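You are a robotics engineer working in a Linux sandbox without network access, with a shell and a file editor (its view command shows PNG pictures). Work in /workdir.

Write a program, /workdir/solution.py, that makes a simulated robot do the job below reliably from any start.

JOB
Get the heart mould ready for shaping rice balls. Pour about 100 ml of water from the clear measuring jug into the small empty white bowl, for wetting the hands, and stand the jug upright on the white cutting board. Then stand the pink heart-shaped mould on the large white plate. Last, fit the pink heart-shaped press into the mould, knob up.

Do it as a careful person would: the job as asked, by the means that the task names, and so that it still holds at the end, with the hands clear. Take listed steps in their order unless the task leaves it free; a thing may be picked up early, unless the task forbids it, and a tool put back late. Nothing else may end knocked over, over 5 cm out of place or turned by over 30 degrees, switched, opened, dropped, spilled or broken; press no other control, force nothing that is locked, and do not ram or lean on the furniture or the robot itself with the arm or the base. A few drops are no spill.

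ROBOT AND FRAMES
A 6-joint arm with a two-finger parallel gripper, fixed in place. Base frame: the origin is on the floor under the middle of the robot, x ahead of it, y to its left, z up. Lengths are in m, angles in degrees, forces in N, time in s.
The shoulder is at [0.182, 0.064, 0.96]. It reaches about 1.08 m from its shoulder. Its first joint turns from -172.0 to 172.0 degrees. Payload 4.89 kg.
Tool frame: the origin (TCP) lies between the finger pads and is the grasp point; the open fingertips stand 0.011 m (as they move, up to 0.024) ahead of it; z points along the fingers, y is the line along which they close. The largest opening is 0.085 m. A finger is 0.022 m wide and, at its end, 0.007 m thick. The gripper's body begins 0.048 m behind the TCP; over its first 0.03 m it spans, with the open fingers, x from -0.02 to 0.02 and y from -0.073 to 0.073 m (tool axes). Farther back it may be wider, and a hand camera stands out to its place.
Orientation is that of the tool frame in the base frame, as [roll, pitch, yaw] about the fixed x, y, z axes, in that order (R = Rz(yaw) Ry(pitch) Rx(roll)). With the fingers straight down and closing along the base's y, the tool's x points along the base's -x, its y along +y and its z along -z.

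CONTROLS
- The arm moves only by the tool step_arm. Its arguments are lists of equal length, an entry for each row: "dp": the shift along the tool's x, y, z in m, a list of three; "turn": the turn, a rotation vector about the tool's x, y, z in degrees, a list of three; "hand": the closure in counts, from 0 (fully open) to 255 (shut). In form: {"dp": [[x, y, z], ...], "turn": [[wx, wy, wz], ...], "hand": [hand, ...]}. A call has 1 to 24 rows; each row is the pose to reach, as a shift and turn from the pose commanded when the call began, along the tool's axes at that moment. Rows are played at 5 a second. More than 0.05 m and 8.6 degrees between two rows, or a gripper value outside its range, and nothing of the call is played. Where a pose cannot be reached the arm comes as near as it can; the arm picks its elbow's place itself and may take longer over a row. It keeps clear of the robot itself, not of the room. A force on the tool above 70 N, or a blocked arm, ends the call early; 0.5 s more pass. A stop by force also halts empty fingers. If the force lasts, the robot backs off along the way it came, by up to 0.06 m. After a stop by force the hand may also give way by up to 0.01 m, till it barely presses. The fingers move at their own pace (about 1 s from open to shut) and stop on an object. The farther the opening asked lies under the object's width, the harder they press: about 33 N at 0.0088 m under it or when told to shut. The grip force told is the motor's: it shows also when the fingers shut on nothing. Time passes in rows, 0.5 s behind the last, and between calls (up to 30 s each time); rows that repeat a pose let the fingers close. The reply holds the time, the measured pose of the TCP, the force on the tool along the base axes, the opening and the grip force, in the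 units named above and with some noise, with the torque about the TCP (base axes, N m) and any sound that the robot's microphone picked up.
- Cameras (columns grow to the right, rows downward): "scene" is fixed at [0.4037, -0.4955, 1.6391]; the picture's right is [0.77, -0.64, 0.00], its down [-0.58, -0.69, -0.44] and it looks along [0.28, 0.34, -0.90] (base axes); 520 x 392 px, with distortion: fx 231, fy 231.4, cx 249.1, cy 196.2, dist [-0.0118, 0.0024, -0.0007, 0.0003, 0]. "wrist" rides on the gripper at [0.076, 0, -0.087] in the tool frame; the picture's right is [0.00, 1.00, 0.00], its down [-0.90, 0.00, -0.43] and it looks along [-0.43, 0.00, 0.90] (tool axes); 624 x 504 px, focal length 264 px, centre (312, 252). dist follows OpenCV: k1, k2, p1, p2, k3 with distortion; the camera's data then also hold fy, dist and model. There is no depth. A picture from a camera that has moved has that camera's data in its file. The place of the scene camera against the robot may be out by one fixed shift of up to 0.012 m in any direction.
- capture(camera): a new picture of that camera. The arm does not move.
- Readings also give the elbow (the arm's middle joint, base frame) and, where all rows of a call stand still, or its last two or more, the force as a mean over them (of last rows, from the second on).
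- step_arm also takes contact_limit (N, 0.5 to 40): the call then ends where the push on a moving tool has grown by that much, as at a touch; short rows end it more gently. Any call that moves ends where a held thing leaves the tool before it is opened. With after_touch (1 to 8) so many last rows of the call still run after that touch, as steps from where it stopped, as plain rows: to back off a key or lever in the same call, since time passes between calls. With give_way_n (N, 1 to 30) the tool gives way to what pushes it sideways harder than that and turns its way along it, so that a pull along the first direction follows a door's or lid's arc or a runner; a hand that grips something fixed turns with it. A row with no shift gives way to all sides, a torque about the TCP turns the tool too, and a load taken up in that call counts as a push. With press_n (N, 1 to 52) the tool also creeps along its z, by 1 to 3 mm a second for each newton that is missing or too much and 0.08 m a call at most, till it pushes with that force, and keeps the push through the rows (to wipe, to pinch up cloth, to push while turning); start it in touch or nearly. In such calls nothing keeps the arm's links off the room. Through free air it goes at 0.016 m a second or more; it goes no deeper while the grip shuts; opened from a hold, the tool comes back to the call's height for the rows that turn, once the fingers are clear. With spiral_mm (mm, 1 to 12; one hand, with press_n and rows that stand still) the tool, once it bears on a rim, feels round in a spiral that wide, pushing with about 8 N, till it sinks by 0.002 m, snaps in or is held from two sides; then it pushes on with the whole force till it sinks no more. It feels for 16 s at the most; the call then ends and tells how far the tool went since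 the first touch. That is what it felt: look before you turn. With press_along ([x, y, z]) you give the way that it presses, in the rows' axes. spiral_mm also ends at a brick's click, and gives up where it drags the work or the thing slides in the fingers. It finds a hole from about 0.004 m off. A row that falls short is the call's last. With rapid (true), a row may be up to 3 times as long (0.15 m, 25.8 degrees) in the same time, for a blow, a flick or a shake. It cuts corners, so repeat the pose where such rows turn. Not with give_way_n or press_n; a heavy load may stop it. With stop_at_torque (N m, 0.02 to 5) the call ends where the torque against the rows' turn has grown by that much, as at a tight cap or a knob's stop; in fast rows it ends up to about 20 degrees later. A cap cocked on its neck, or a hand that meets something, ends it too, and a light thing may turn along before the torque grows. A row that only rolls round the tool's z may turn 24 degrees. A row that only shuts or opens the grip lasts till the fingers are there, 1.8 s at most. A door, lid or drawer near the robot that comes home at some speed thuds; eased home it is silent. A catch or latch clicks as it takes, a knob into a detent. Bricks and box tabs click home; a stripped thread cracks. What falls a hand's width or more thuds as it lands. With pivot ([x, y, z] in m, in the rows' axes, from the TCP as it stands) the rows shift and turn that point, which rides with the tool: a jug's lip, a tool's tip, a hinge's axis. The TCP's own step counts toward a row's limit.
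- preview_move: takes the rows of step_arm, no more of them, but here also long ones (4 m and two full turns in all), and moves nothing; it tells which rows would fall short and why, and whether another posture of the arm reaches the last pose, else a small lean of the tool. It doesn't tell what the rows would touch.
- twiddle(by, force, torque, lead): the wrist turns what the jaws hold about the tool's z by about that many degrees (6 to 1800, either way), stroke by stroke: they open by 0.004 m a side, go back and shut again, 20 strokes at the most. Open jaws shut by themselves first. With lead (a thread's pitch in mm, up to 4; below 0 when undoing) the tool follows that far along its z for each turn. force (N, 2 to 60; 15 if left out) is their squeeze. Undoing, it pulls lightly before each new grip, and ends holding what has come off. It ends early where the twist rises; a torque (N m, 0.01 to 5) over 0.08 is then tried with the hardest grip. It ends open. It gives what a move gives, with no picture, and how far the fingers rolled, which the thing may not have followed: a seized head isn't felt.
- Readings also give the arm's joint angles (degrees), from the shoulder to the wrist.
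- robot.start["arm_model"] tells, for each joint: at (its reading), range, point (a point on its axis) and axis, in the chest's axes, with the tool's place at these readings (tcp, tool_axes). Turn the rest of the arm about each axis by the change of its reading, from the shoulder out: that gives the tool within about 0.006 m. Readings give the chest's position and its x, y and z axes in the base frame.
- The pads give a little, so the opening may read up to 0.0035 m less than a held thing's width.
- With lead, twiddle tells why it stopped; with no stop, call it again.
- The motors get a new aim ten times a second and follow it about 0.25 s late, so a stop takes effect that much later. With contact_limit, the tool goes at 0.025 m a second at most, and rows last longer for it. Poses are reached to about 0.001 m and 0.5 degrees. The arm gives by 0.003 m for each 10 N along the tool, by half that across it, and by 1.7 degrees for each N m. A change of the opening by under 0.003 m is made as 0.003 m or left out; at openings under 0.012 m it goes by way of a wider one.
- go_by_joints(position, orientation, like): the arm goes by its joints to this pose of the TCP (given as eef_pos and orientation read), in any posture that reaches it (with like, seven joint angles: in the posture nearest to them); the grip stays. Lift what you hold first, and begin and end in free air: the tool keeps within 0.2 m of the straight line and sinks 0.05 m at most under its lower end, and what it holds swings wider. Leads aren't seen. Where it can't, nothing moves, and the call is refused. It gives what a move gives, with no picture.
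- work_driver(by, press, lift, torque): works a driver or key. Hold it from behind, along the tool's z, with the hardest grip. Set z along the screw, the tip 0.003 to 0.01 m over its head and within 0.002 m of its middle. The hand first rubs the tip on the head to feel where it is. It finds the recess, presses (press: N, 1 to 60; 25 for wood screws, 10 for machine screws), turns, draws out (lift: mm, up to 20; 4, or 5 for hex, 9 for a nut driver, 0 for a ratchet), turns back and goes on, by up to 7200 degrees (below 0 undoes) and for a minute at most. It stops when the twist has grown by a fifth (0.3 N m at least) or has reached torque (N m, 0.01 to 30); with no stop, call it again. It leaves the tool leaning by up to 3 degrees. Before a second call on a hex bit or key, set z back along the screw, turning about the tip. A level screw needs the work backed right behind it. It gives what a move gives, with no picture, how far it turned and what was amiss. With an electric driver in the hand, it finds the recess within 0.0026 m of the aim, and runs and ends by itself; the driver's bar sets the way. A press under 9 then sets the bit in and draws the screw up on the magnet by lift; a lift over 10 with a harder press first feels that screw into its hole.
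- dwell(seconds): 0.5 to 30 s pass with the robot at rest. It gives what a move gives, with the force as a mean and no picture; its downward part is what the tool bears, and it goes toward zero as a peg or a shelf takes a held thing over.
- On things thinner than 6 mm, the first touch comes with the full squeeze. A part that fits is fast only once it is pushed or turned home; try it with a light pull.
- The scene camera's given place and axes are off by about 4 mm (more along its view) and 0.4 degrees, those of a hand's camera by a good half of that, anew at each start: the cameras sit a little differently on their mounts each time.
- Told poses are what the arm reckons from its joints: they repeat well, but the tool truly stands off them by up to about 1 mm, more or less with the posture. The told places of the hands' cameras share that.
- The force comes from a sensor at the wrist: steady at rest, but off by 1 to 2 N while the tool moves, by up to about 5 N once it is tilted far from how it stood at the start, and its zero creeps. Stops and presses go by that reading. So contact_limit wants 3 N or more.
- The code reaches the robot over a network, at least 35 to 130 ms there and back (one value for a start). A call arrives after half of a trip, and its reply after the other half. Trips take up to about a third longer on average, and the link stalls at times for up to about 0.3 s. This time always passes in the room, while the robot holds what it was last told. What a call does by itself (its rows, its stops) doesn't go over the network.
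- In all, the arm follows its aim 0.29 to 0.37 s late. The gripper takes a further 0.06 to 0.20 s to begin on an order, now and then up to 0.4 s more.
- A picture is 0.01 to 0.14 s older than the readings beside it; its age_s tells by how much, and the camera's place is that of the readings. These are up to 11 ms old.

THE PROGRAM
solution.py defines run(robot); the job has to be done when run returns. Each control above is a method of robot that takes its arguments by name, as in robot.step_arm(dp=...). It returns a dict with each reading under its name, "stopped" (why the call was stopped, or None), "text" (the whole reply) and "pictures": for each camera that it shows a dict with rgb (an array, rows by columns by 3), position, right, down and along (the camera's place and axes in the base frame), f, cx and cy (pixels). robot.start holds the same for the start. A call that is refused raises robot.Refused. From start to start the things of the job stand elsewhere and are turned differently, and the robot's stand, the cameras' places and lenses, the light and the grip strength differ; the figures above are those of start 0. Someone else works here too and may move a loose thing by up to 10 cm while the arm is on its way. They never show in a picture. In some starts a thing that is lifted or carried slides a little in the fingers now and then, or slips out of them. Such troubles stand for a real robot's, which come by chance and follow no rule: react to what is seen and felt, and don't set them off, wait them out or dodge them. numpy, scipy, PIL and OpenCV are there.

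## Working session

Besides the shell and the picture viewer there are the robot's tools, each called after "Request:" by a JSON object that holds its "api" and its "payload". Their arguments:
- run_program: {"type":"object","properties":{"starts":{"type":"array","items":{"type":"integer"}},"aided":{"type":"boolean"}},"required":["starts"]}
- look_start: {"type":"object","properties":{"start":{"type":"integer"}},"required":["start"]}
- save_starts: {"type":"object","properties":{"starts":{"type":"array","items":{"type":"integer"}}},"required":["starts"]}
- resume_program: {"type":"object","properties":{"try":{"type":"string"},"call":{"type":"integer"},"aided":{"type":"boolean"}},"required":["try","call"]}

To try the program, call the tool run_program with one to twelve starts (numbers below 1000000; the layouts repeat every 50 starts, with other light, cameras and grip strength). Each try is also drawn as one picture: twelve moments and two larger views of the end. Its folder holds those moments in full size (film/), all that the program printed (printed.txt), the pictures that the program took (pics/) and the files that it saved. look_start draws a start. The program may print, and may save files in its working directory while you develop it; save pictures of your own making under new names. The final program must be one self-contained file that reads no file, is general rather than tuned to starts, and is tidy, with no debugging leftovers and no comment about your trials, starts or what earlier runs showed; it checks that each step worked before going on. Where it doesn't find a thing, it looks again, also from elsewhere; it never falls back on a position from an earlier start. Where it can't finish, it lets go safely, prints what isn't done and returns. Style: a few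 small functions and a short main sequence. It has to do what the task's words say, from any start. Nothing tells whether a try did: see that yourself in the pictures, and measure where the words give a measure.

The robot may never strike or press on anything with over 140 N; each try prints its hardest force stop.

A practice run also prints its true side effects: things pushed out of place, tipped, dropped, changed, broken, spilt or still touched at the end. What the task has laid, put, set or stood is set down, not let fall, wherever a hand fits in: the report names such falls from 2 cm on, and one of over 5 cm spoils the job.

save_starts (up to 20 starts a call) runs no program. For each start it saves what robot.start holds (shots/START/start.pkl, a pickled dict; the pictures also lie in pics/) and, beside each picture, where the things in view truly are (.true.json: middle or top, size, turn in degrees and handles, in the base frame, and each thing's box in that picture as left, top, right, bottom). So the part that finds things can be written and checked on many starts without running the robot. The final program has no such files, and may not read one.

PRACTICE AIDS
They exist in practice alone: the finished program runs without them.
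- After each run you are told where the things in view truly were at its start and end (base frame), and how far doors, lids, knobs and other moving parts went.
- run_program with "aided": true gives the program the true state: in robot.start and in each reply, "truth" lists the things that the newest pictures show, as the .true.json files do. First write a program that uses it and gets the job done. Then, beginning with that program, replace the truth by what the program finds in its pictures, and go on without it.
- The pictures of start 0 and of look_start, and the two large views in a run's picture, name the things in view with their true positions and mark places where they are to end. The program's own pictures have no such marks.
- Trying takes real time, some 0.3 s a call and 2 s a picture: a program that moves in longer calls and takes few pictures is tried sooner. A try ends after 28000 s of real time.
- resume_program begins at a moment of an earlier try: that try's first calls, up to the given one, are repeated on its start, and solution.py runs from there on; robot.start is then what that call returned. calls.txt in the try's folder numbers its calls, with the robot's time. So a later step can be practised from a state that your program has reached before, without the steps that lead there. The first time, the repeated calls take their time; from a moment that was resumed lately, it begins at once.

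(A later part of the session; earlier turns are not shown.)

```bash
cd /workdir && cat build.py && cat src/debug.py && sed -n 1,470p src/main.py
```

```text
import sys,re
s=open('src/main.py').read()
if len(sys.argv)>1 and sys.argv[1]=='final':
    s=re.sub(r'(?m)^ *note\(.*\n','',s)
else: s+=open('src/debug.py').read()
open('solution.py','w').write(s); compile(s,'solution.py','exec'); print(len(s.split('\n')),'lines')


# ---- development wrapper
import pickle as _pk, builtins as _b, traceback as _tb
_LOG = open('log.txt', 'w', buffering=1); _S = dict(t=0, n=0, calls=0, truth={})
np.set_printoptions(precision=4, suppress=True, linewidth=250)
def note(*a):
    _LOG.write('%6.1f c%d p%d ' % (_S['t'], _S['calls'], _S['n'] - 1) + ' '.join('%.3f' % x if isinstance(x, (float, np.floating)) else str(x) for x in a) + '\n')
def print(*a):
    note('PRINT', *a); _b.print(*a)
class _Robot:
    def __init__(s, robot): s.r = robot; s.start = robot.start; s.Refused = robot.Refused
    def truth(s, r):
        for t in r.get('truth') or []:
            o = _S['truth'].get(t['name']); _S['truth'][t['name']] = t
    def step_arm(s, **k):
        r = s.r.step_arm(**k); _S['t'] = r['t']; _S['calls'] += 1; _S['last'] = r; s.truth(r)
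        if r['stopped']: note('  stopped', r['stopped'][:50], r['eef_pos'], r['wrist_force'], r['finger_gap'])
        for l in r['text'].split('\n'):
            if 'reach' in l or 'sound' in l or 'hear' in l: note('  !', l[:150])
        return r
    def dwell(s, **k):
        r = s.r.dwell(**k); _S['t'] = r['t']; _S['calls'] += 1; return r
    def capture(s, **k):
        r = s.r.capture(**k); _S['calls'] += 1; s.truth(r); d = dict(r['pictures']['wrist']); l = _S['last']
        d.update(all=dict(_S['truth']), tcp=np.array(l['eef_pos']), R=Rotation.from_euler('xyz', l['orientation'], degrees=True).as_matrix(), gap=l['finger_gap'])
        _pk.dump(d, open('d_%02d.pkl' % _S['n'], 'wb')); _S['n'] += 1
        return r
_run = run
def run(robot):
    try: _run(_Robot(robot))
    except Exception:
        print(_tb.format_exc())
"""Get the heart mould ready: water into the bowl, jug onto the board, mould onto the plate, press into the mould.

Things are found by fitting models of their outlines to the wrist camera's pictures. Each step looks
again before it acts and checks its result. A step that goes wrong lets go safely and begins anew.
"""
import cv2
import numpy as np
from scipy.spatial.transform import Rotation

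X, Y, Z = np.eye(3)
COUNTER = 0.900                                         # height of the worktop
AREA = np.array([0.63, 0.03]), np.array([0.30, 0.58])   # middle and half size of the part within reach

BOWL_RIM = 0.0592, 0.0595                               # radius, height
BOWL_INSIDE = [0.004, 0.006, 0.0214, 0.035, 0.06], [0.0, 0.0226, 0.0409, 0.0477, 0.057]   # heights, radii
MIXING_BOWL_RIM = 0.107, 0.110
PLATE_RIM, PLATE_FLOOR = (0.0998, 0.020), 0.006
BOARD = 0.190, 0.130, 0.011                             # half length, half width, height
JUG_RIM, JUG_WATER_RADIUS = (0.0578, 0.1445), 0.0497
JUG_LIP = np.array([-0.0695, 0, 0.1415])                # from the jug's foot; its handle points along +x
JUG_HELD = np.array([[0, -1, 0], [-1, 0, 0], [0, 0, -1.0]]), np.array([0, 0.0765, 0.104])   # in the tool frame
JUG_TILTS = [0, 30, 60, 64, 67, 70, 73, 76, 80, 88]     # degrees, and the ml that stay in the jug at each
JUG_KEEPS = [1100, 650, 245, 192, 155, 122, 93, 67, 40, 5]
MOULD_HEIGHT = 0.036
KNOB_RADIUS, KNOB_HEIGHT = 0.0125, 0.047                # the height of its middle over the press's foot
WANTED_ML = 100

FIRST_JOINT = np.array([0.06, 0, 0])
TRAVEL_HEIGHT = COUNTER + 0.21                          # the fingertips clear the jug
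CARRY_HEIGHT = COUNTER + 0.10
OPEN = 0.0853


class Setback(Exception):
    """A step went wrong in a way that is worth another try."""


# ---------------------------------------------------------------- geometry

def turn(vector):
    return Rotation.from_rotvec(np.asarray(vector, float), degrees=True).as_matrix()


def turn_of(matrix):
    return Rotation.from_matrix(matrix).as_rotvec(degrees=True)


def rz(angle):
    return turn(np.multiply.outer(angle, Z))


def down(yaw):
    """The tool pointing down. At yaw 0 the camera is on the robot's side."""
    return rz(yaw) * [-1, 1, -1]


def wrap(angle):
    return (angle + 180) % 360 - 180


def heading(v):
    return np.degrees(np.arctan2(v[1], v[0]))


def apart(a, b):
    return np.linalg.norm(a[..., :2] - b[..., :2], axis=-1)


def at_height(xy, z=COUNTER):
    return xy[..., :2] @ np.eye(2, 3) + z * Z


def placed(points, R, t):
    """A model's points at one pose, or at each of many."""
    return points @ R.swapaxes(-1, -2) + t[..., None, :]


RING = rz(np.linspace(0, 360, 49))[:, :, 0]


def search(score, guess, reach, tries=1500, rounds=30):
    """The best row of parameters and its score: a wide scatter, then breeding from the best."""
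    rng = np.random.default_rng(0)
    guess, reach = np.asarray(guess, float), np.asarray(reach, float)
    rows = guess + reach * rng.uniform(-1, 1, (tries, len(guess)))
    scores = np.concatenate([score(part) for part in np.array_split(rows, 1 + tries // 3000)])
    step = reach / tries ** (1 / len(guess))
    for k in range(rounds):
        best = np.argsort(-scores)[:30]
        a, b, c = rows[rng.choice(best, (3, 150))]
        new = a + rng.uniform(-0.3, 0.7, (150, 1)).clip(0) * (b - c) + 0.85 ** k * step * rng.normal(size=a.shape)
        new = new.clip(guess - reach, guess + reach)
        rows, scores = np.r_[rows[best], new], np.r_[scores[best], score(new)]
    return rows[scores.argmax()], scores.max()


# ---------------------------------------------------------------- pictures

def blur(image, sigma):
    return cv2.GaussianBlur(image.astype(np.float32), (0, 0), sigma)


class View:
    """A wrist picture, its camera, and the image channels that the models are matched with."""

    def __init__(self, picture, shift=0):
        self.at = np.array(picture['position']) + shift
        self.axes = np.array([picture['right'], picture['down'], picture['along']])
        self.f, self.centre = picture['f'], np.array([picture['cx'], picture['cy']]) - 0.5
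        rgb = picture['rgb'].astype(np.float32)
        half = len(rgb) // 2
        fingers = blur(rgb.max(2), 1) < 0.5 * np.median(rgb[:half])
        fingers[:half + 12] = False
        fingers[len(rgb) * 4 // 5:] = True
        self.free = 1 - cv2.dilate(fingers.astype(np.float32), np.ones((7, 7)))
        self.glare = (blur(rgb.min(2), 1) > 251).astype(np.float32)
        self.light = np.log(rgb.mean(2) + 10)
        r, g, b = np.log(rgb + 10).transpose(2, 0, 1)
        self.teal = blur((g + b) / 2 - r, 1)
        self.dark_line = blur(r, 2.5) - blur(r, 0.7)
        self.red_ink = blur(self.teal, 6) - blur(self.teal, 1)
        r, g, b = (rgb / np.median(rgb[:half], (0, 1))).transpose(2, 0, 1)
        self.pink = blur(np.minimum((r + b) / 2 - g, 4 * (b - g) + 0.04).clip(0), 0.7)
        self.yellow = blur(np.minimum(r, g) - b, 1)
        dy, dx = np.gradient(blur(rgb, 1), axis=(0, 1))
        xx, yy, xy = (blur((p * q).sum(2), 1) for p, q in ((dx, dx), (dy, dy), (dx, dy)))
        weight = self.free / (xx + yy + 3 * np.median((xx + yy)[:half]) + 0.01)
        self.edges = np.dstack([(xx - yy) * weight, 2 * xy * weight])

    def pixel(self, points):
        d = (points - self.at) @ self.axes.T
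        return self.centre + self.f * d[..., :2] / np.maximum(d[..., 2:], 1e-3)

    def point(self, pixel, z):
        ray = (pixel - self.centre) / self.f @ self.axes[:2] + self.axes[2]
        return self.at + ray * (z - self.at[2]) / ray[2]

    def sample(self, image, points):
        return cv2.remap(image, np.atleast_3d(self.pixel(points)).astype(np.float32), None, cv2.INTER_LINEAR)

    def along(self, curves):
        """How well the picture's edges run along each piece of the curves, from -1 to 1."""
        step = np.diff(self.pixel(curves), axis=-2) @ [1, 1j]
        across = -(step / (abs(step) + 1e-9)) ** 2
        edge = self.sample(self.edges, (curves[:, 1:] + curves[:, :-1]) / 2)
        return edge[..., 0] * across.real + edge[..., 1] * across.imag

    def rise(self, image, points, inward, width):
        """The image's step across an outline, from `width` pixels outside it to as far inside."""
        shift = self.pixel(points + 1e-4 * inward) - self.pixel(points)
        reach = inward * 1e-4 * width / np.linalg.norm(shift, axis=-1, keepdims=True).clip(1e-3)
        return self.sample(image, points + reach) - self.sample(image, points - reach)

    def seen(self, points):
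        """The weight of each point: none behind the fingers, most straight below the camera."""
        ray = self.at - points[:, :1]
        return self.sample(self.free, points) * (ray[..., 2] / np.linalg.norm(ray, axis=-1)) ** 4

    def patches(self, mask):
        """The places on the worktop of the mask's patches."""
        _, _, stats, middles = cv2.connectedComponentsWithStats((mask * self.free > 0.5).astype(np.uint8))
        spots = [self.point(m, COUNTER + 0.02) for m, size in zip(middles[1:], stats[1:, 4]) if size > 60]
        return [s for s in spots if (abs(s[:2] - AREA[0]) < AREA[1] + 0.05).all()]


def over_views(views, points, measure):
    """The weighted mean of a measure over those of the points that the views show."""
    seen = [v.seen(points) for v in views]
    total = sum((measure(v) * s).mean(-1) for v, s in zip(views, seen))
    return total / np.maximum(sum(s.mean(-1) for s in seen), 0.25)


def curve_fit(views, curves):
    return over_views(views, curves[:, 1:], lambda v: v.along(curves))


def mount_error(view, R, p):
    """How far the camera sits from its told place (tool frame), from where it sees the open finger pads."""
    edges = [((9.4, 45, 10), (9.4, 50.4, 10), Z), ((9.4, 42.26, 10), (-10, 42.26, 10), Z),
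             ((-10, 42.26, 10), (-10, 42.26, -24.8), -X), ((9.4, 45, 10), (9.4, 45, -24.8), Y),
             ((9.4, 50.4, -5), (9.4, 50.4, -24.8), -Y), ((9.4, 45, -24.8), (9.4, 50.4, -24.8), Z)]
    points = np.concatenate([np.linspace(a, b, 12)[1:-1] for a, b, _ in edges]) / 1000
    brighter = np.repeat([way for _, _, way in edges], 10, axis=0)
    points, brighter = (np.r_[left, left * [1, -1, 1]] for left in (points, brighter))
    error = np.zeros(3)
    for width, reach in ((1.5, 0.012), (0.8, 0.002)):
        image = blur(view.light, width)
        error, fit = search(lambda c: np.tanh(2 * view.rise(
            image, (points - c[:, None]) @ R.T + p, brighter @ R.T, width)).mean(-1), error, [reach] * 3, 9000)
    note('mount', error, fit)
    return error


# ---------------------------------------------------------------- dishes and board

def find_rim(views, rim, near=AREA[0], reach=AREA[1]):
    """The foot of a round dish with this rim, or None."""
    xy, fit = search(lambda c: curve_fit(views, at_height(c, COUNTER + rim[1])[:, None] + rim[0] * RING),
                     near[:2], reach, int(3000 + 2e5 * np.prod(reach)))
    note('rim', rim[0], xy, fit)
    return at_height(xy) if fit > 0.5 else None


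def find_board(views, near=AREA[0], reach=AREA[1]):
    """The middle of the cutting board's top and the heading of its length, or None."""
    s = np.linspace(-0.85, 0.85, 10)[:, None]
    inward = np.repeat([X, -X, Y, -Y], 10, axis=0)
    outline = (np.r_[s * Y, s * Y, s * X, s * X] - inward) * BOARD + BOARD[2] * Z

    def score(c, width):
        points, normals = placed(outline, rz(c[:, 2]), at_height(c)), inward @ rz(-c[:, 2])
        return over_views(views, points, lambda v: np.tanh(40 * v.rise(v.light, points, normals, width)))
    pose, _ = search(lambda c: score(c, 8), [*near[:2], 90], [*reach, 100], int(3000 + 3e5 * np.prod(reach)))
    pose, fit = search(lambda c: score(c, 2), pose, [0.015, 0.015, 6])
    note('board', pose, fit)
    return (at_height(pose, COUNTER + BOARD[2]), pose[2]) if fit > 0.72 else None


def bowl_volume(view, bowl):
    """Millilitres in the bowl, from the dark ring where the water meets its wall; None where glare hides it."""
    heights, radii = BOWL_INSIDE

    def ring(c):
        return at_height(c, COUNTER + c[:, 2:])[:, None] + np.interp(c[:, 2], heights, radii)[:, None, None] * RING
    water, fit = search(lambda c: np.tanh(15 * view.sample(view.dark_line, ring(c))).mean(-1),
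                        [*bowl[:2], 0.028], [0.002, 0.002, 0.021])
    note('bowl water', water, fit)
    if fit < 0.28:
        return None if view.sample(view.glare, ring(np.array([[*bowl[:2], 0.02]]))).mean() > 0.6 else 0.0
    depths = np.linspace(heights[0], water[2], 100)
    return 1e6 * np.pi * np.mean(np.interp(depths, heights, radii) ** 2) * np.ptp(depths)


# ---------------------------------------------------------------- jug

def jug_model():
    """The rim with its spout, the outline of the handle, and the rows of the red graduation."""
    angle = np.linspace(-180, 180, 73)
    spout = np.exp(-((180 - abs(angle)) / 21) ** 2)[:, None]
    rim = rz(angle)[:, :, 0] * (JUG_RIM[0] + 0.0115 * spout) + (JUG_RIM[1] - 0.004 * spout) * Z
    corners = np.array([[61, 10.5, 135], [93, 10.5, 131], [93, -10.5, 131], [61, -10.5, 135]]) / 1000
    handle = np.concatenate([np.linspace(a, b, 7)[:-1] for a, b in zip(corners, corners[1:])])
    rows = [(0.1204, -68.5, 10), (0.0941, -78.5, 6), (0.0653, -78.5, 6), (0.0355, -78.5, 6)]
    ink = [rz(np.linspace(-89.5, end, n))[:, :, 0] * (0.0503 + 0.066 * z) + z * Z for z, end, n in rows]
    return rim, handle, np.concatenate(ink)


JUG_OUTLINE, JUG_HANDLE, JUG_INK = jug_model()


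def spot_jug(views, bowl):
    """Roughly where the jug stands, by its rim and the tinted disc of its water, or None."""
    def score(c):
        rim = at_height(c, COUNTER + JUG_RIM[1])[:, None] + JUG_RIM[0] * RING
        water = at_height(c, COUNTER + 0.03)[:, None] + JUG_WATER_RADIUS * RING
        tint = over_views(views, water, lambda v: np.tanh(40 * v.rise(v.teal, water, -RING, 4))
                          + np.tanh(30 * v.sample(v.dark_line, water)))
        return (curve_fit(views, rim) + curve_fit(views, water) + tint) / 4 - (apart(c, bowl) < 0.1)
    xy, fit = search(score, *AREA, 30000)
    note('spot', xy, fit)
    return at_height(xy) if fit > 0.2 else None


def find_jug(view, near, handle=0, reach=(0.02, 0.02, 190), least=0.36):
    """The foot of the upright jug near a place and the heading of its handle, or None."""
    def score(c):
        rim, grip, ink = (placed(part, rz(c[:, 2]), at_height(c, near[2])) for part in (JUG_OUTLINE, JUG_HANDLE, JUG_INK))
        return (0.6 * curve_fit([view], rim) + 0.2 * curve_fit([view], grip)
                + 0.2 * over_views([view], ink, lambda v: np.tanh(50 * v.sample(v.red_ink, ink))))
    pose, fit = search(score, [*near[:2], handle], reach, int(100 * reach[2]))
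    note('jug', pose, fit)
    return (at_height(pose, near[2]), wrap(pose[2])) if fit > least else None


def jug_volume(views, foot):
    """Roughly how many millilitres the standing jug holds, from its water's edge seen from several places."""
    def score(c):
        ring = at_height(c, foot[2] + c[:, 2:3])[:, None] + c[:, 3, None, None] * RING
        return over_views(views, ring, lambda v: np.tanh(15 * v.rise(v.teal, ring, -RING, 1.5)))
    water, fit = search(score, [*foot[:2], 0.05, 0.051], [0.002, 0.002, 0.035, 0.003])
    note('level', water, fit)
    return 7250 * (water[2] - 0.004)


def jug_in_hand(view, R, p):
    """The pose of the held jug in the tool frame, from its graduation, and the fit. It may slide and sag."""
    def pose(c):
        sag = turn(c[:, :3])
        return sag @ JUG_HELD[0], sag @ JUG_HELD[1] + c[:, 3:] / 1000

    def score(c):
        ink = placed(JUG_INK, *pose(c)) @ R.T + p
        doubt = 0.01 * ((c / [5, 3, 1.5, 1.5, 1, 30]) ** 2).sum(1)
        return np.tanh(12 * view.sample(view.red_ink, ink)).mean(-1) - doubt
    c, fit = search(score, [3, 0, 0, 0, 0, 14], [7, 6, 3, 4, 2, 20], 6000)
    note('jug held', c, fit)
    return tuple(part[0] for part in pose(c[None])), fit


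# ---------------------------------------------------------------- mould and press

def heart(lobe, tip):
    """Points and inward normals round a heart with these radii at its lobes and at its tip (towards -y)."""
    a, b, c = 0.0173, 0.0141, 0.0295
    flank = np.arctan2(b + c, a) - np.arccos((tip - lobe) / np.hypot(a, b + c))
    angle = np.r_[np.linspace(-np.pi / 2, flank, 4)[1:-1], np.full(14, flank),
                  np.linspace(flank, np.pi - np.arccos(a / lobe), 22)[1:-1]]
    outward = rz(np.degrees(angle))[:, :, 0]
    s = np.r_[0, 0, np.linspace(0, 1, 14), np.ones(20)][:, None]
    points = (1 - s) * (tip * outward - c * Y) + s * (lobe * outward + [a, b, 0])
    return np.r_[points, points * [-1, 1, 1]], -np.r_[outward, outward * [-1, 1, 1]]


MOULD = *heart(0.02335, 0.0064), 0, MOULD_HEIGHT        # outline, normals, heights of the lower and upper edge
PRESS = *heart(0.01954, 0.0025), 0.00175, 0.00375


def heart_fit(view, model, R, t, width):
    """How well a heart's silhouette at each pose lies on the edge of something pink."""
    outline, inward, low, high = model
    points, inward = placed(outline, R, t), inward @ R.swapaxes(1, 2)
    faces_camera = ((points - view.at) * inward).sum(-1, keepdims=True) > 0
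    points = points + R[:, None, :, 2] * np.where(faces_camera, low, high)
    step = np.tanh(view.rise(view.pink, points, inward, width) * (8 if width < 1 else 30))
    seen = view.sample(view.free, points)
    return (step * seen).mean(-1) / np.maximum(seen.mean(-1), 0.4)


def fit_heart(view, model, near):
    """The foot and the heading of an upright heart near a place, and the fit."""
    def score(c, width):
        return heart_fit(view, model, rz(c[:, 2]), at_height(c, near[2]), width)
    pose, _ = search(lambda c: score(c, 4), [*near[:2], 0], [0.045, 0.045, 190], 12000, 15)
    pose, _ = search(lambda c: score(c, 0.8), pose, [0.004, 0.004, 6], 500, 20)
    return at_height(pose, near[2]), wrap(pose[2]), score(pose[None], 2.5)[0]


def fit_lying_press(view, near):
    """The knob of a press that lies on its side near a place, the heading from plate to knob, and the fit."""
    knob = KNOB_RADIUS * RING[:-1:6]
    stem = np.outer([0.016, 0.021, 0.026, 0.031], [-0.97, 0, 0.22])
    plate = [-0.043, 0, 0.012] + np.outer(np.linspace(-0.022, 0.022, 8), Y)
    inside = np.r_[0.7 * knob, stem, stem, plate]
    outside = np.r_[1.5 * knob[[0, 1, 2, 6, 7]], stem + 0.015 * Y, stem - 0.015 * Y, plate - 0.016 * X]

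    def pinkness(points, c):
        return np.tanh(25 * view.sample(view.pink, placed(points, rz(c[:, 2]), at_height(c, near[2] + KNOB_RADIUS))))
    pose, fit = search(lambda c: pinkness(inside, c).mean(-1) - pinkness(outside, c).mean(-1),
                       [*near[:2], 0], [0.06, 0.06, 190], 20000)
    return at_height(pose, near[2] + KNOB_RADIUS), wrap(pose[2]), fit


def knob_in_mould(view, foot, angle):
    """Where the knob is if the press is in the mould, seated or not, else None."""
    floor = placed(0.55 * MOULD[0], rz(angle), foot)[None]
    note('mould floor', np.median(view.sample(view.pink, floor)))
    if np.median(view.sample(view.pink, floor)) < 0.09:
        return None

    def score(c):
        middles = at_height(c, foot[2] + KNOB_HEIGHT + 0.004)[:, None]
        pink = np.tanh(15 * view.sample(view.pink, middles + 0.6 * KNOB_RADIUS * RING)).mean(-1)
        return view.along(middles + KNOB_RADIUS * RING).mean(-1) + 0.3 * pink
    xy, fit = search(score, foot[:2], [0.055, 0.055], 4000)
    note('knob', xy - foot[:2], fit)
    return at_height(xy, foot[2] + KNOB_HEIGHT)


def press_in_hand(view, R, p, held):
    """The pose in the tool frame of the press, given its last one, and the fit. It may roll about its knob."""
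    knob = (held[1] + KNOB_HEIGHT * held[0][:, 2]) * [1, 0, 1]

    def pose(c):
        turned = turn(c[:, :3]) @ held[0]
        return turned, knob + c[:, 3:] / 1000 - KNOB_HEIGHT * turned[:, :, 2]

    def score(c, width):
        turned, foot = pose(c)
        doubt = 0.003 * ((c / [30, 1.5, 10, 3, 0.4, 3]) ** 2).sum(1)
        return heart_fit(view, PRESS, R @ turned, foot @ R.T + p, width) - doubt
    c, _ = search(lambda c: score(c, 3), np.zeros(6), [22, 8, 14, 5, 0.5, 7], 4000, 15)
    c, _ = search(lambda c: score(c, 0.8), c, [4, 6, 5, 4, 1, 5], 2000, 50)
    note('press held', c, score(c[None], 2.5)[0])
    return tuple(part[0] for part in pose(c[None])), score(c[None], 2.5)[0]


# ---------------------------------------------------------------- the arm

def bearing(p):
    return heading(p - FIRST_JOINT)


def wrist_turn(p, yaw):
    """How far the last joint is turned from its middle with the tool pointing down at p."""
    return wrap(yaw - bearing(p) + np.degrees(np.arcsin(0.1333 / max(apart(p, FIRST_JOINT), 0.15))))


def within_reach(p):
    """The point, drawn towards the robot as far as a tool that points down needs."""
    limit = np.interp(p[2], [0.93, 1.02, 1.11, 1.2, 1.3, 1.35], [0.893, 0.861, 0.821, 0.765, 0.677, 0.625])
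    return p - at_height(p - FIRST_JOINT, 0) * max(0, 1 - limit / apart(p, FIRST_JOINT))


def yaw_and_lean(p, R, limit=180):
    """An orientation as a yaw, counted the way round that the last joint can turn, and a lean."""
    yaw = heading(-R[:, 0])
    wrist = wrist_turn(p, yaw)
    middle = wrap(yaw - wrist)
    return np.r_[middle + np.clip(wrist, -limit, limit), turn_of(down(yaw).T @ R)]


class Arm:
    """The tool's pose (R, p), its moves, and the pose in the tool frame of what it holds."""

    def __init__(self, robot):
        self.robot, self.opening, self.held, self.least_gap = robot, OPEN, None, 0
        self.read(robot.start)
        view = View(robot.start['pictures']['wrist'])
        self.camera, self.camera_axes = self.R.T @ (view.at - self.p), view.axes @ self.R
        self.camera_error = mount_error(view, self.R, self.p)

    def read(self, reply):
        self.p, self.gap = np.array(reply['eef_pos']), reply['finger_gap']
        self.R = Rotation.from_euler('xyz', reply['orientation'], degrees=True).as_matrix()

    def look(self):
        picture = self.robot.capture(camera='wrist')['pictures']['wrist']
        axes = np.array([picture['right'], picture['down'], picture['along']])
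        self.R = Rotation.from_matrix(axes.T @ self.camera_axes).as_matrix()
        self.p = picture['position'] - self.R @ self.camera
        return View(picture, self.R @ self.camera_error)

    def play(self, poses, feel=False):
        """Go through the poses in one call. With `feel`, stop at a touch and return True."""
        reply = self.robot.step_arm(
            dp=[(self.R.T @ (p - self.p)).tolist() for R, p in poses],
            turn=[turn_of(self.R.T @ R).tolist() for R, p in poses],
            hand=[round(255 * (1 - self.opening / OPEN))] * len(poses), **({'contact_limit': 4} if feel else {}))
        self.read(reply)
        if self.held and (self.gap < self.least_gap or 'left the tool' in (reply['stopped'] or '')):
            raise Setback('what was held slipped')
        if not (feel and reply['stopped']) and np.linalg.norm(self.p - poses[-1][1]) > 0.012:
            raise Setback(reply['stopped'] or 'the arm fell short')
        return bool(reply['stopped'])

    def follow(self, path, rows, feel=False):
        """Go along path(0..1) in about that many rows, easing in and out."""
        parts = int(np.ceil(max(rows, 1) / 22))
        speed = np.r_[0.5, np.ones(int(np.ceil(max(rows, 1) / parts)) - 1), 0.5]
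        return any(self.play([path((k + s) / parts) for s in np.cumsum(speed) / speed.sum()], feel) for k in range(parts))

    def move(self, R, p, pace=1.0, via=(), feel=False):
        """Go in straight lines to a pose, at a share of full speed."""
        points = np.array([self.p, *via, p])
        way = np.r_[0, np.cumsum(np.linalg.norm(np.diff(points, axis=0), axis=1) + 1e-6)]
        start, end = yaw_and_lean(self.p, self.R), yaw_and_lean(p, R, 173)

        def path(s):
            angles = start + s * (end - start)
            return down(angles[0]) @ turn(angles[1:]), np.array([np.interp(s * way[-1], way, c) for c in points.T])
        return self.follow(path, max(way[-1] / 0.046, np.linalg.norm(end - start) / 7.8) / pace, feel)

    def travel(self, R, p):
        """Go up, across above everything on the worktop, and down."""
        if self.p[2] < TRAVEL_HEIGHT - 0.005:
            self.move(self.R, within_reach(at_height(self.p, TRAVEL_HEIGHT)))
        if p[2] < TRAVEL_HEIGHT:
            self.move(R, within_reach(at_height(p, TRAVEL_HEIGHT)))
        self.move(R, p)
```

```bash
cd /workdir && sed -n 470,960p src/main.py
```

```text
    def viewpoint(self, spot, height, R):
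        """Where the tool has to be for its camera to be that high over a spot."""
        return at_height(spot, COUNTER + height) - R @ self.camera

    def look_down(self, spot, height):
        for R in down(bearing(spot) - np.array([0, 50, 100])):
            p = self.viewpoint(spot, height, R)
            if apart(within_reach(p), p) == 0:
                break
        self.travel(R, within_reach(p))
        return self.look()

    def fingers(self, opening):
        self.opening = opening
        self.play([(self.R, self.p)] * 3)

    def holding_at(self, R, foot):
        """The tool's pose that puts the held thing at this pose."""
        tool = R @ self.held[0].T
        return tool, foot - tool @ self.held[1]

    def release(self):
        self.held = None
        self.fingers(min(OPEN, self.gap + (0.03 if self.gap > 0.04 else 0.014)))
        self.move(self.R, within_reach(self.p + 0.075 * Z), 0.5)


# ---------------------------------------------------------------- the worktop

def survey_views(arm, x):
    for y in (0.33, 0.03, -0.27):
        arm.travel(down(0) @ turn(-8 * Y), within_reach(np.array([x, y, COUNTER + 0.42 - 0.6 * (x - 0.47)])))
        yield arm.look()


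def outlooks(arm, near, height):
    """Views in search of a thing: from above its last place, from higher up, then of the whole worktop."""
    arm.opening = OPEN
    yield arm.look_down(near, height)
    yield arm.look_down(near, height + 0.1)
    yield from survey_views(arm, 0.47)
    yield from survey_views(arm, 0.6)


def locate(arm, name, near, height, find):
    """Search until find(view) gives a place, and have it confirmed from straight above."""
    for view in outlooks(arm, near, height):
        found = find(view)
        if found and np.linalg.norm(view.at - at_height(found[0], COUNTER + height)) > 0.035:
            view = arm.look_down(found[0], height)
            found = find(view)
        if found:
            return found, view
    raise Setback(f'the {name} is not to be seen')


class Scene:
    """Where the things were last seen, and what is known of the water."""

    def __init__(self):
        self.bowl = self.plate = self.board = self.jug = self.mould = self.press = None
        self.clutter, self.spare_places = [], []
        self.water, self.tilt, self.poured = None, 0, 0

    def ground(self, p):
        """The point under p on the plate, the board or the worktop."""
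        if apart(p, self.plate) < PLATE_RIM[0]:
            return at_height(p, COUNTER + PLATE_FLOOR)
        on_board = (abs((p - self.board[0]) @ rz(self.board[1]))[:2] < BOARD[:2]).all()
        return at_height(p, COUNTER + BOARD[2] * on_board)

    def room(self, points, but=None):
        """Each point's distance from the nearest thing that is as tall as it is high."""
        things = {'bowl': (self.bowl, 0.06, 0.062), 'jug': (self.jug, 0.07, 0.16),
                  'mould': (self.mould, 0.04, 0.043), 'press': (self.press, 0.035, 0.058)}
        things = [thing for name, thing in things.items() if name != but] + self.clutter
        return np.min([np.where(points[..., 2] < COUNTER + top, apart(points, foot) - radius, 1)
                       for foot, radius, top in things], axis=0)

    def hand_room(self, R, p, but):
        """The least room round the fingertips, the knuckles, the camera and the wrist."""
        parts = [[0, 0.025, 0.025], [0, 0.06, -0.03], [0.1, 0.02, -0.06], [0.03, 0.04, -0.1], [-0.03, 0.04, -0.1]]
        return self.room(placed(np.r_[parts, np.multiply(parts, [1, -1, 1])], R, p), but).min()

    def spare_place(self, but):
        """A flat, free place on the worktop, where something stood before."""
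        return max(self.spare_places, key=lambda p: min(self.room(p, but), 0.16, p[0] - 0.33) - 0.1 * apart(p, getattr(self, but)))

    def find_heart(self, view, model):
        fits = [fit_heart(view, model, self.ground(spot)) for spot in view.patches(view.pink > 0.03)]
        best = max(fits, key=lambda fit: fit[2], default=(None, 0, 0))
        note('heart', 'mould' if model is MOULD else 'press', *best)
        return best[:2] if best[2] > 0.72 else None

    def find_press(self, view):
        """The press's knob, its heading, and whether it stands upright; or None."""
        upright = self.find_heart(view, PRESS)
        if upright:
            return upright[0] + KNOB_HEIGHT * Z, upright[1], True
        mould = self.find_heart(view, MOULD)
        if mould:
            outline = placed(1.04 * MOULD[0], rz(mould[1]), mould[0])
            hull = cv2.convexHull(view.pixel(np.r_[outline, outline + MOULD_HEIGHT * Z]).round().astype(np.int32))
            cv2.fillConvexPoly(view.pink, hull, 0)
        fits = [fit_lying_press(view, self.ground(spot)) for spot in view.patches(view.pink > 0.05)]
        best = max(fits, key=lambda fit: fit[2], default=(None, 0, 0))
        note('lying', *best)
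        return (*best[:2], False) if best[2] > 0.6 else None


# ---------------------------------------------------------------- taking, carrying, setting down

def take(arm, R, p, opening, widths, held, in_place):
    """Come down on a thing, grip it if it is still in place, and lift it. Returns the view from just above it."""
    arm.opening = opening
    arm.travel(R, within_reach(p + (0.075 if opening > 0.07 else 0.05) * Z))
    view = arm.look()
    if not in_place(view) or arm.move(R, p, feel=True) or not in_place(arm.look()):
        raise Setback('it has moved, or something is in the way')
    arm.fingers(0)
    note('gap', arm.gap)
    if not widths[0] < arm.gap < widths[1]:
        raise Setback('the fingers missed it')
    arm.held, arm.least_gap = (R.T @ held[0], R.T @ (held[1] - p)), 0.75 * arm.gap - 0.001
    arm.move(R, within_reach(at_height(p, max(CARRY_HEIGHT, p[2] + 0.095 * (opening > 0.07)))), 0.3)
    return view


def heart_in_place(model, R, foot):
    def check(view):
        fit = heart_fit(view, model, R[None], foot[None], 6)[0]
        note('in place', fit)
        return fit > 0.55
    return check


def carry(arm, scene, name, R, p):
    """Carry the mould or the press low over the worktop and round the other things."""
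    start, s = arm.p, np.linspace(0, 1, 12)[:, None, None]

    def points(c):
        corners = start, at_height(c[:, :2], CARRY_HEIGHT), at_height(c[:, 2:], CARRY_HEIGHT), p
        return np.concatenate([a + s * (b - a) for a, b in zip(corners, corners[1:])])

    def score(c):
        way = points(c)
        steps = apart(way[1:], way[:-1])
        squeeze = (0.09 - scene.room(at_height(way[1:]), name)).clip(0) / 0.03
        return -(steps * (1 + squeeze ** 3)).sum(0)
    route, _ = search(score, [0.6, 0.03, 0.6, 0.03], [0.2, 0.52, 0.2, 0.52], 3000)
    way = points(route[None])[:, 0]
    way[:, 2] = np.interp(apart(way, p), [0.17, 0.25], [p[2], CARRY_HEIGHT])
    room = scene.room(at_height(way), name)
    note('route', route, room.min())
    if room.min() < min(0.045, room[0] - 0.005, room[-1] - 0.005):
        way[:, 2] = TRAVEL_HEIGHT + 0.06
    try:
        arm.move(R, p, 0.65, via=[within_reach(point) for point in way[:-1]])
    finally:
        setattr(scene, name, scene.ground(arm.p))


def set_down(arm, R, p):
    """Lower the held thing until it bears on something, about at this pose of the tool, and let go."""
    arm.move(R, within_reach(p + 0.04 * Z), 0.5)
    touched = arm.move(R, p - 0.02 * Z, 0.08, feel=True)
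    note('set down', arm.p - p)
    if not touched:
        raise Setback('it met no support')
    arm.release()


def let_go(arm, scene):
    """Put back whatever the hand still holds, and clear the hand."""
    arm.read(arm.robot.dwell(seconds=1))
    if arm.held and arm.gap > arm.least_gap:
        R = down(bearing(arm.p))
        if arm.gap > 0.04:
            arm.move(down(heading(-arm.R[:, 0])), within_reach(at_height(arm.p, COUNTER + 0.22)), 0.5)
            scene.jug = scene.spare_places[0]
            p = scene.jug - R @ arm.held[1]
            arm.move(R, at_height(p, COUNTER + 0.22), 0.6)
        else:
            name = 'press' if arm.gap > 0.01 else 'mould'
            p = scene.spare_place(name) - R @ arm.held[1]
            arm.move(arm.R, within_reach(at_height(arm.p, CARRY_HEIGHT + 0.02)), 0.5)
            carry(arm, scene, name, R, at_height(p, CARRY_HEIGHT))
        set_down(arm, R, p)
    else:
        arm.held = None
        arm.opening = max(arm.opening, min(OPEN, arm.gap + 0.02))
        arm.fingers(arm.opening)
        arm.move(arm.R, within_reach(arm.p + 0.075 * Z * (arm.p[2] < TRAVEL_HEIGHT)), 0.5)


# ---------------------------------------------------------------- the steps

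def survey(arm, scene):
    """Find all the things of the job."""
    arm.opening, views = OPEN, []
    for x in (0.47, 0.6, 0.53):
        views = list(survey_views(arm, x))
        if scene.bowl is None:
            scene.bowl = find_rim(views, BOWL_RIM)
        if scene.plate is None:
            scene.plate = find_rim(views, PLATE_RIM)
        scene.board = scene.board or find_board(views)
        if scene.bowl is None or scene.plate is None or scene.board is None:
            continue
        scene.jug = spot_jug(views, scene.bowl)
        hearts = [next(filter(None, (scene.find_heart(view, model) for view in views)), None) for model in (MOULD, PRESS)]
        if scene.jug is not None and all(hearts):
            break
    else:
        raise Setback('not all the things are to be seen')
    scene.mould, scene.press = hearts[0][0], hearts[1][0]
    scene.spare_places = [scene.jug, scene.mould, scene.press]
    scene.clutter = [(spot, 0.04, 0.058) for spot in views[0].patches(views[0].yellow > 0.12)]
    mixing_bowl = find_rim(views, MIXING_BOWL_RIM)
    if mixing_bowl is not None:
        scene.clutter.append((mixing_bowl, 0.11, 0.125))
    note('clutter', [c[0] for c in scene.clutter])


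def take_jug(arm, scene):
    """Grip the jug from above, one finger inside its wall and one behind its handle."""
    def find(view):
        spot = spot_jug([view], scene.bowl)
        return spot is not None and find_jug(view, scene.ground(spot))
    (foot, handle), top_view = locate(arm, 'jug', scene.jug, 0.37, find)
    scene.jug, R = foot, rz(handle) @ JUG_HELD[0].T
    side_view = take(arm, R, foot - R @ JUG_HELD[1], 0.08, (0.042, 0.056), (rz(handle), foot),
                     lambda view: find_jug(view, foot, handle, (0.006, 0.006, 6), 0.15) or arm.p[2] < foot[2] + 0.12)
    if scene.water is None:
        scene.water = jug_volume([top_view, side_view], foot)


def watch_jug(arm, view, least):
    held, fit = jug_in_hand(view, arm.R, arm.p)
    if fit > least:
        arm.held = held


def measure_water(arm, scene):
    """With the jug in hand, look into the bowl and reckon how much has been poured."""
    for height in (0.29, 0.29, 0.36, 0.29):
        R = down(bearing(scene.bowl) - 50)
        arm.move(R, arm.viewpoint(scene.bowl + R @ [-0.005, 0.015, 0], height, R), 0.65)
        view = arm.look()
        bowl = find_rim([view], BOWL_RIM, scene.bowl, (0.12, 0.12))
        if bowl is not None:
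            moved, scene.bowl = apart(bowl, scene.bowl), bowl
            if moved < 0.02:
                break
    else:
        raise Setback('the bowl is not to be seen')
    watch_jug(arm, view, 0.22)
    seen, kept = bowl_volume(view, bowl), np.interp(scene.tilt, JUG_TILTS, JUG_KEEPS)
    if seen is not None:
        scene.water = seen + kept if seen > 0 and scene.tilt > 0 else min(scene.water, kept)
    scene.poured = max(0, scene.water - kept)
    note('POURED', seen, 'tilt', scene.tilt, 'water', scene.water)


def tip_jug(arm, scene, tilt):
    """Tip the jug over the bowl to this tilt, hold it there while the water runs, and right it again."""
    R = down(bearing(scene.bowl) - 50)

    def pose(angle):
        jug = R @ turn(angle * X) @ JUG_HELD[0]
        hang = (jug @ (JUG_LIP + JUG_WATER_RADIUS * X))[2] + 0.03 * np.cos(np.radians(angle)) ** 2
        lip = at_height(scene.bowl - 0.015 * R[:, 1], COUNTER + BOWL_RIM[1] + max(0.035, hang))
        return arm.holding_at(jug, lip - jug @ JUG_LIP)
    arm.move(*pose(0), 0.65)
    arm.follow(lambda s: pose(s * (tilt - 13)), (tilt - 13) / 5)
    watch_jug(arm, arm.look(), 0.5)
    scene.tilt = tilt
    arm.follow(lambda s: pose(tilt - 13 * (1 - s)), 14)
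    for _ in range(2):
        watch_jug(arm, arm.look(), 0.5)
        arm.play([pose(tilt)] * 3)
    arm.follow(lambda s: pose(tilt * (1 - s)), 16)


def pour_water(arm, scene):
    """Pour half, see in the bowl how much that was, and top it up."""
    take_jug(arm, scene)
    measure_water(arm, scene)
    while scene.poured < 0.91 * WANTED_ML:
        if scene.tilt >= JUG_TILTS[-1]:
            raise Setback('the jug is empty')
        if arm.held[1][2] > JUG_HELD[1][2] + 0.022:
            raise Setback('the jug has slid too far in the fingers')
        aim = WANTED_ML - 1 if scene.poured > 15 else WANTED_ML / 2
        tip_jug(arm, scene, np.interp(scene.water - aim, JUG_KEEPS[::-1], JUG_TILTS[::-1]))
        measure_water(arm, scene)


def stand_jug(arm, scene):
    if not arm.held:
        take_jug(arm, scene)
    R = down(0)
    arm.move(R, within_reach(at_height(scene.board[0] - [0.02, 0.05, 0], COUNTER + 0.26)), 0.65)
    scene.board = find_board([arm.look()], scene.board[0], (0.11, 0.11)) or scene.board
    scene.jug, jug = scene.board[0], R @ JUG_HELD[0]
    set_down(arm, *arm.holding_at(jug, scene.jug))
    for shift in (0, 0.05 * Z, 0.05 * Y):
        arm.move(arm.R, within_reach(arm.p + shift))
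        if find_jug(arm.look(), scene.jug, heading(jug[:, 0]), (0.015, 0.015, 20), 0.15):
            return
    raise Setback('the jug is not seen upright on the board')


def locate_mould(arm, scene, height=0.3):
    (scene.mould, angle), view = locate(arm, 'mould', scene.mould, height, lambda view: scene.find_heart(view, MOULD))
    return angle, view


def take_mould(arm, scene):
    """Pinch the mould's wall on one of its straight flanks."""
    angle, _ = locate_mould(arm, scene)
    grips = [(down(angle + 47 * side + flip), scene.mould + rz(angle) @ [0.0196 * side, -0.0156, 0.03])
             for side in (1, -1) for flip in (0, 180)]

    def merit(grip):
        R, p = grip
        step = max(scene.ground(p + 0.025 * side * R[:, 1])[2] for side in (1, -1)) - scene.mould[2]
        return min(scene.hand_room(R, p, 'mould'), 0.02) - 2 * step - 5e-5 * abs(wrist_turn(p, heading(-R[:, 0])))
    pose = rz(angle), scene.mould
    take(arm, *max(grips, key=merit), 0.035, (0.0015, 0.008), pose, heart_in_place(MOULD, *pose))


def stand_mould(arm, scene):
    take_mould(arm, scene)
    R = down(bearing(scene.plate))
    carry(arm, scene, 'mould', R, within_reach(at_height(scene.plate + 0.02 * R[:, 0], CARRY_HEIGHT + 0.05)))
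    plate = find_rim([arm.look()], PLATE_RIM, scene.plate, (0.11, 0.11))
    scene.plate = scene.plate if plate is None else plate
    scene.mould = scene.ground(scene.plate)
    set_down(arm, R, scene.mould - R @ arm.held[1])
    _, view = locate_mould(arm, scene)
    plate = find_rim([view], PLATE_RIM, scene.plate, (0.11, 0.11))
    scene.plate = scene.plate if plate is None else plate
    if apart(scene.mould, scene.plate) > 0.03:
        raise Setback('the mould is not on the middle of the plate')


def right_press(arm, scene, knob, towards, tilt):
    """Take a press that leans or lies by its knob, and stand it up at a free place."""
    axis = rz(towards) @ turn(tilt * Y)
    across, floor = axis[:, 1], scene.ground(knob)[2]
    yaw = min((towards, towards + 180), key=lambda yaw: abs(wrist_turn(knob, yaw)))
    for lean in (36, 18, 0):
        R = turn(lean * across) @ down(yaw)
        p = knob - 0.002 * axis[:, 2] - 0.012 * R[:, 2]
        p[2] = max(p[2], floor + 0.027)
        if scene.hand_room(R, p, 'press') > 0.005 and apart(p - 0.2 * R[:, 2], FIRST_JOINT) < 0.8:
            break
    note('right', knob, towards, tilt, lean)
    take(arm, R, p, 0.042, (0.01, 0.034), (axis, knob - KNOB_HEIGHT * axis[:, 2]), lambda view: True)
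    place = scene.spare_place('press')
    swing = np.clip(lean - tilt, -40, 0) if tilt - lean < 85 else lean
    spin = bearing(place) - yaw
    R = rz(spin) @ turn(swing * across) @ down(yaw)
    carry(arm, scene, 'press', R, at_height(place, CARRY_HEIGHT + 0.02))
    outline = placed(np.r_[0.03 * RING, KNOB_HEIGHT * Z + KNOB_RADIUS * RING], R @ arm.held[0], R @ arm.held[1])
    set_down(arm, R, place - outline[:, 2].min() * Z)


def take_press(arm, scene, mould_angle):
    """Grip the press by its knob, with the hand so turned that it can later see and reach the mould."""
    for _ in range(4):
        (knob, angle, upright), _ = locate(arm, 'press', scene.press, 0.3, scene.find_press)
        scene.press = scene.ground(knob)
        if upright:
            break
        right_press(arm, scene, knob, angle, 103)
    else:
        raise Setback('the press does not stand up')
    p = knob + 0.014 * Z

    def merit(yaw):
        later = yaw + mould_angle - angle
        view = arm.viewpoint(scene.mould, 0.207, down(later))
        wrists = abs(np.array([wrist_turn(p, yaw), wrist_turn(view, later), wrist_turn(scene.mould, later)]))
        room = min(scene.hand_room(down(yaw), p, 'press'), scene.hand_room(down(later), view, 'mould'), 0.03)
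        return room - apart(view, within_reach(view)) - 2e-5 * wrists.sum() - (wrists.max() > 155)
    pose = rz(angle), knob - KNOB_HEIGHT * Z
    take(arm, down(max(range(0, 360, 10), key=merit)), p, 0.06, (0.021, 0.031), pose, heart_in_place(PRESS, *pose))


def insert_press(arm, scene, angle):
    """See the mould and the held press in one picture, line them up, and lower the press in by feel."""
    gripped, R = arm.held, arm.holding_at(rz(angle), scene.mould)[0]
    carry(arm, scene, 'press', R, within_reach(arm.viewpoint(scene.mould, 0.207, R)))
    for _ in range(8):
        view = arm.look()
        held, fit = press_in_hand(view, arm.R, arm.p, gripped)
        mould = scene.find_heart(view, MOULD)
        if fit < 0.45 or not mould:
            raise Setback('the press or the mould is not seen well')
        arm.held, (scene.mould, angle) = held, mould
        R, p = arm.holding_at(rz(angle), scene.mould)
        if abs(turn_of(arm.R.T @ R)[2]) < 12 and apart(view.at, scene.mould) < 0.04:
            arm.move(R, p + 0.05 * Z, 0.65)
            scene.press = scene.mould
            arm.move(R, p - 0.006 * Z, 0.055, feel=True)
            note('inserted', arm.p - p)
            if arm.p[2] < p[2] + 0.006:
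                return
            arm.move(R, at_height(arm.p, p[2] + 0.06), 0.3)
        arm.move(R, within_reach(arm.viewpoint(scene.mould, 0.207, R)), 0.65)
    raise Setback('the press does not go in')


def fit_press(arm, scene):
    """Put the press into the mould, until a look from above shows it seated there."""
    for _ in range(4):
        angle, view = locate_mould(arm, scene)
        knob = knob_in_mould(view, scene.mould, angle)
        if knob is None:
            if apart(scene.mould, scene.plate) > 0.045:
                stand_mould(arm, scene)
                continue
            take_press(arm, scene, angle)
            insert_press(arm, scene, angle)
            arm.release()
        elif apart(knob, scene.mould) < 0.005:
            return
        else:
            right_press(arm, scene, knob, heading(knob - scene.mould), 49)
    raise Setback('the press is not seated')


def attempt(step, arm, scene):
    """Do a step, with several tries. The hand is left empty and clear if it fails."""
    for _ in range(8):
        try:
            note('STEP', step.__name__)
            step(arm, scene)
            return True
        except (Setback, arm.robot.Refused) as why:
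            print(f'{step.__name__}: {why}')
        for _ in range(3):
            try:
                let_go(arm, scene)
                break
            except (Setback, arm.robot.Refused) as why:
                print(f'letting go: {why}')
    return False


def run(robot):
    arm, scene = Arm(robot), Scene()
    steps = [(survey, 'finding the things'), (pour_water, 'the water in the bowl'), (stand_jug, 'the jug on the board'),
             (stand_mould, 'the mould on the plate'), (fit_press, 'the press in the mould')]
    for k, (step, _) in enumerate(steps):
        if not attempt(step, arm, scene):
            print('Not done:', ', '.join(what for _, what in steps[k:]))
            return
    print(f'Done, with about {scene.poured:.0f} ml in the bowl.')
```

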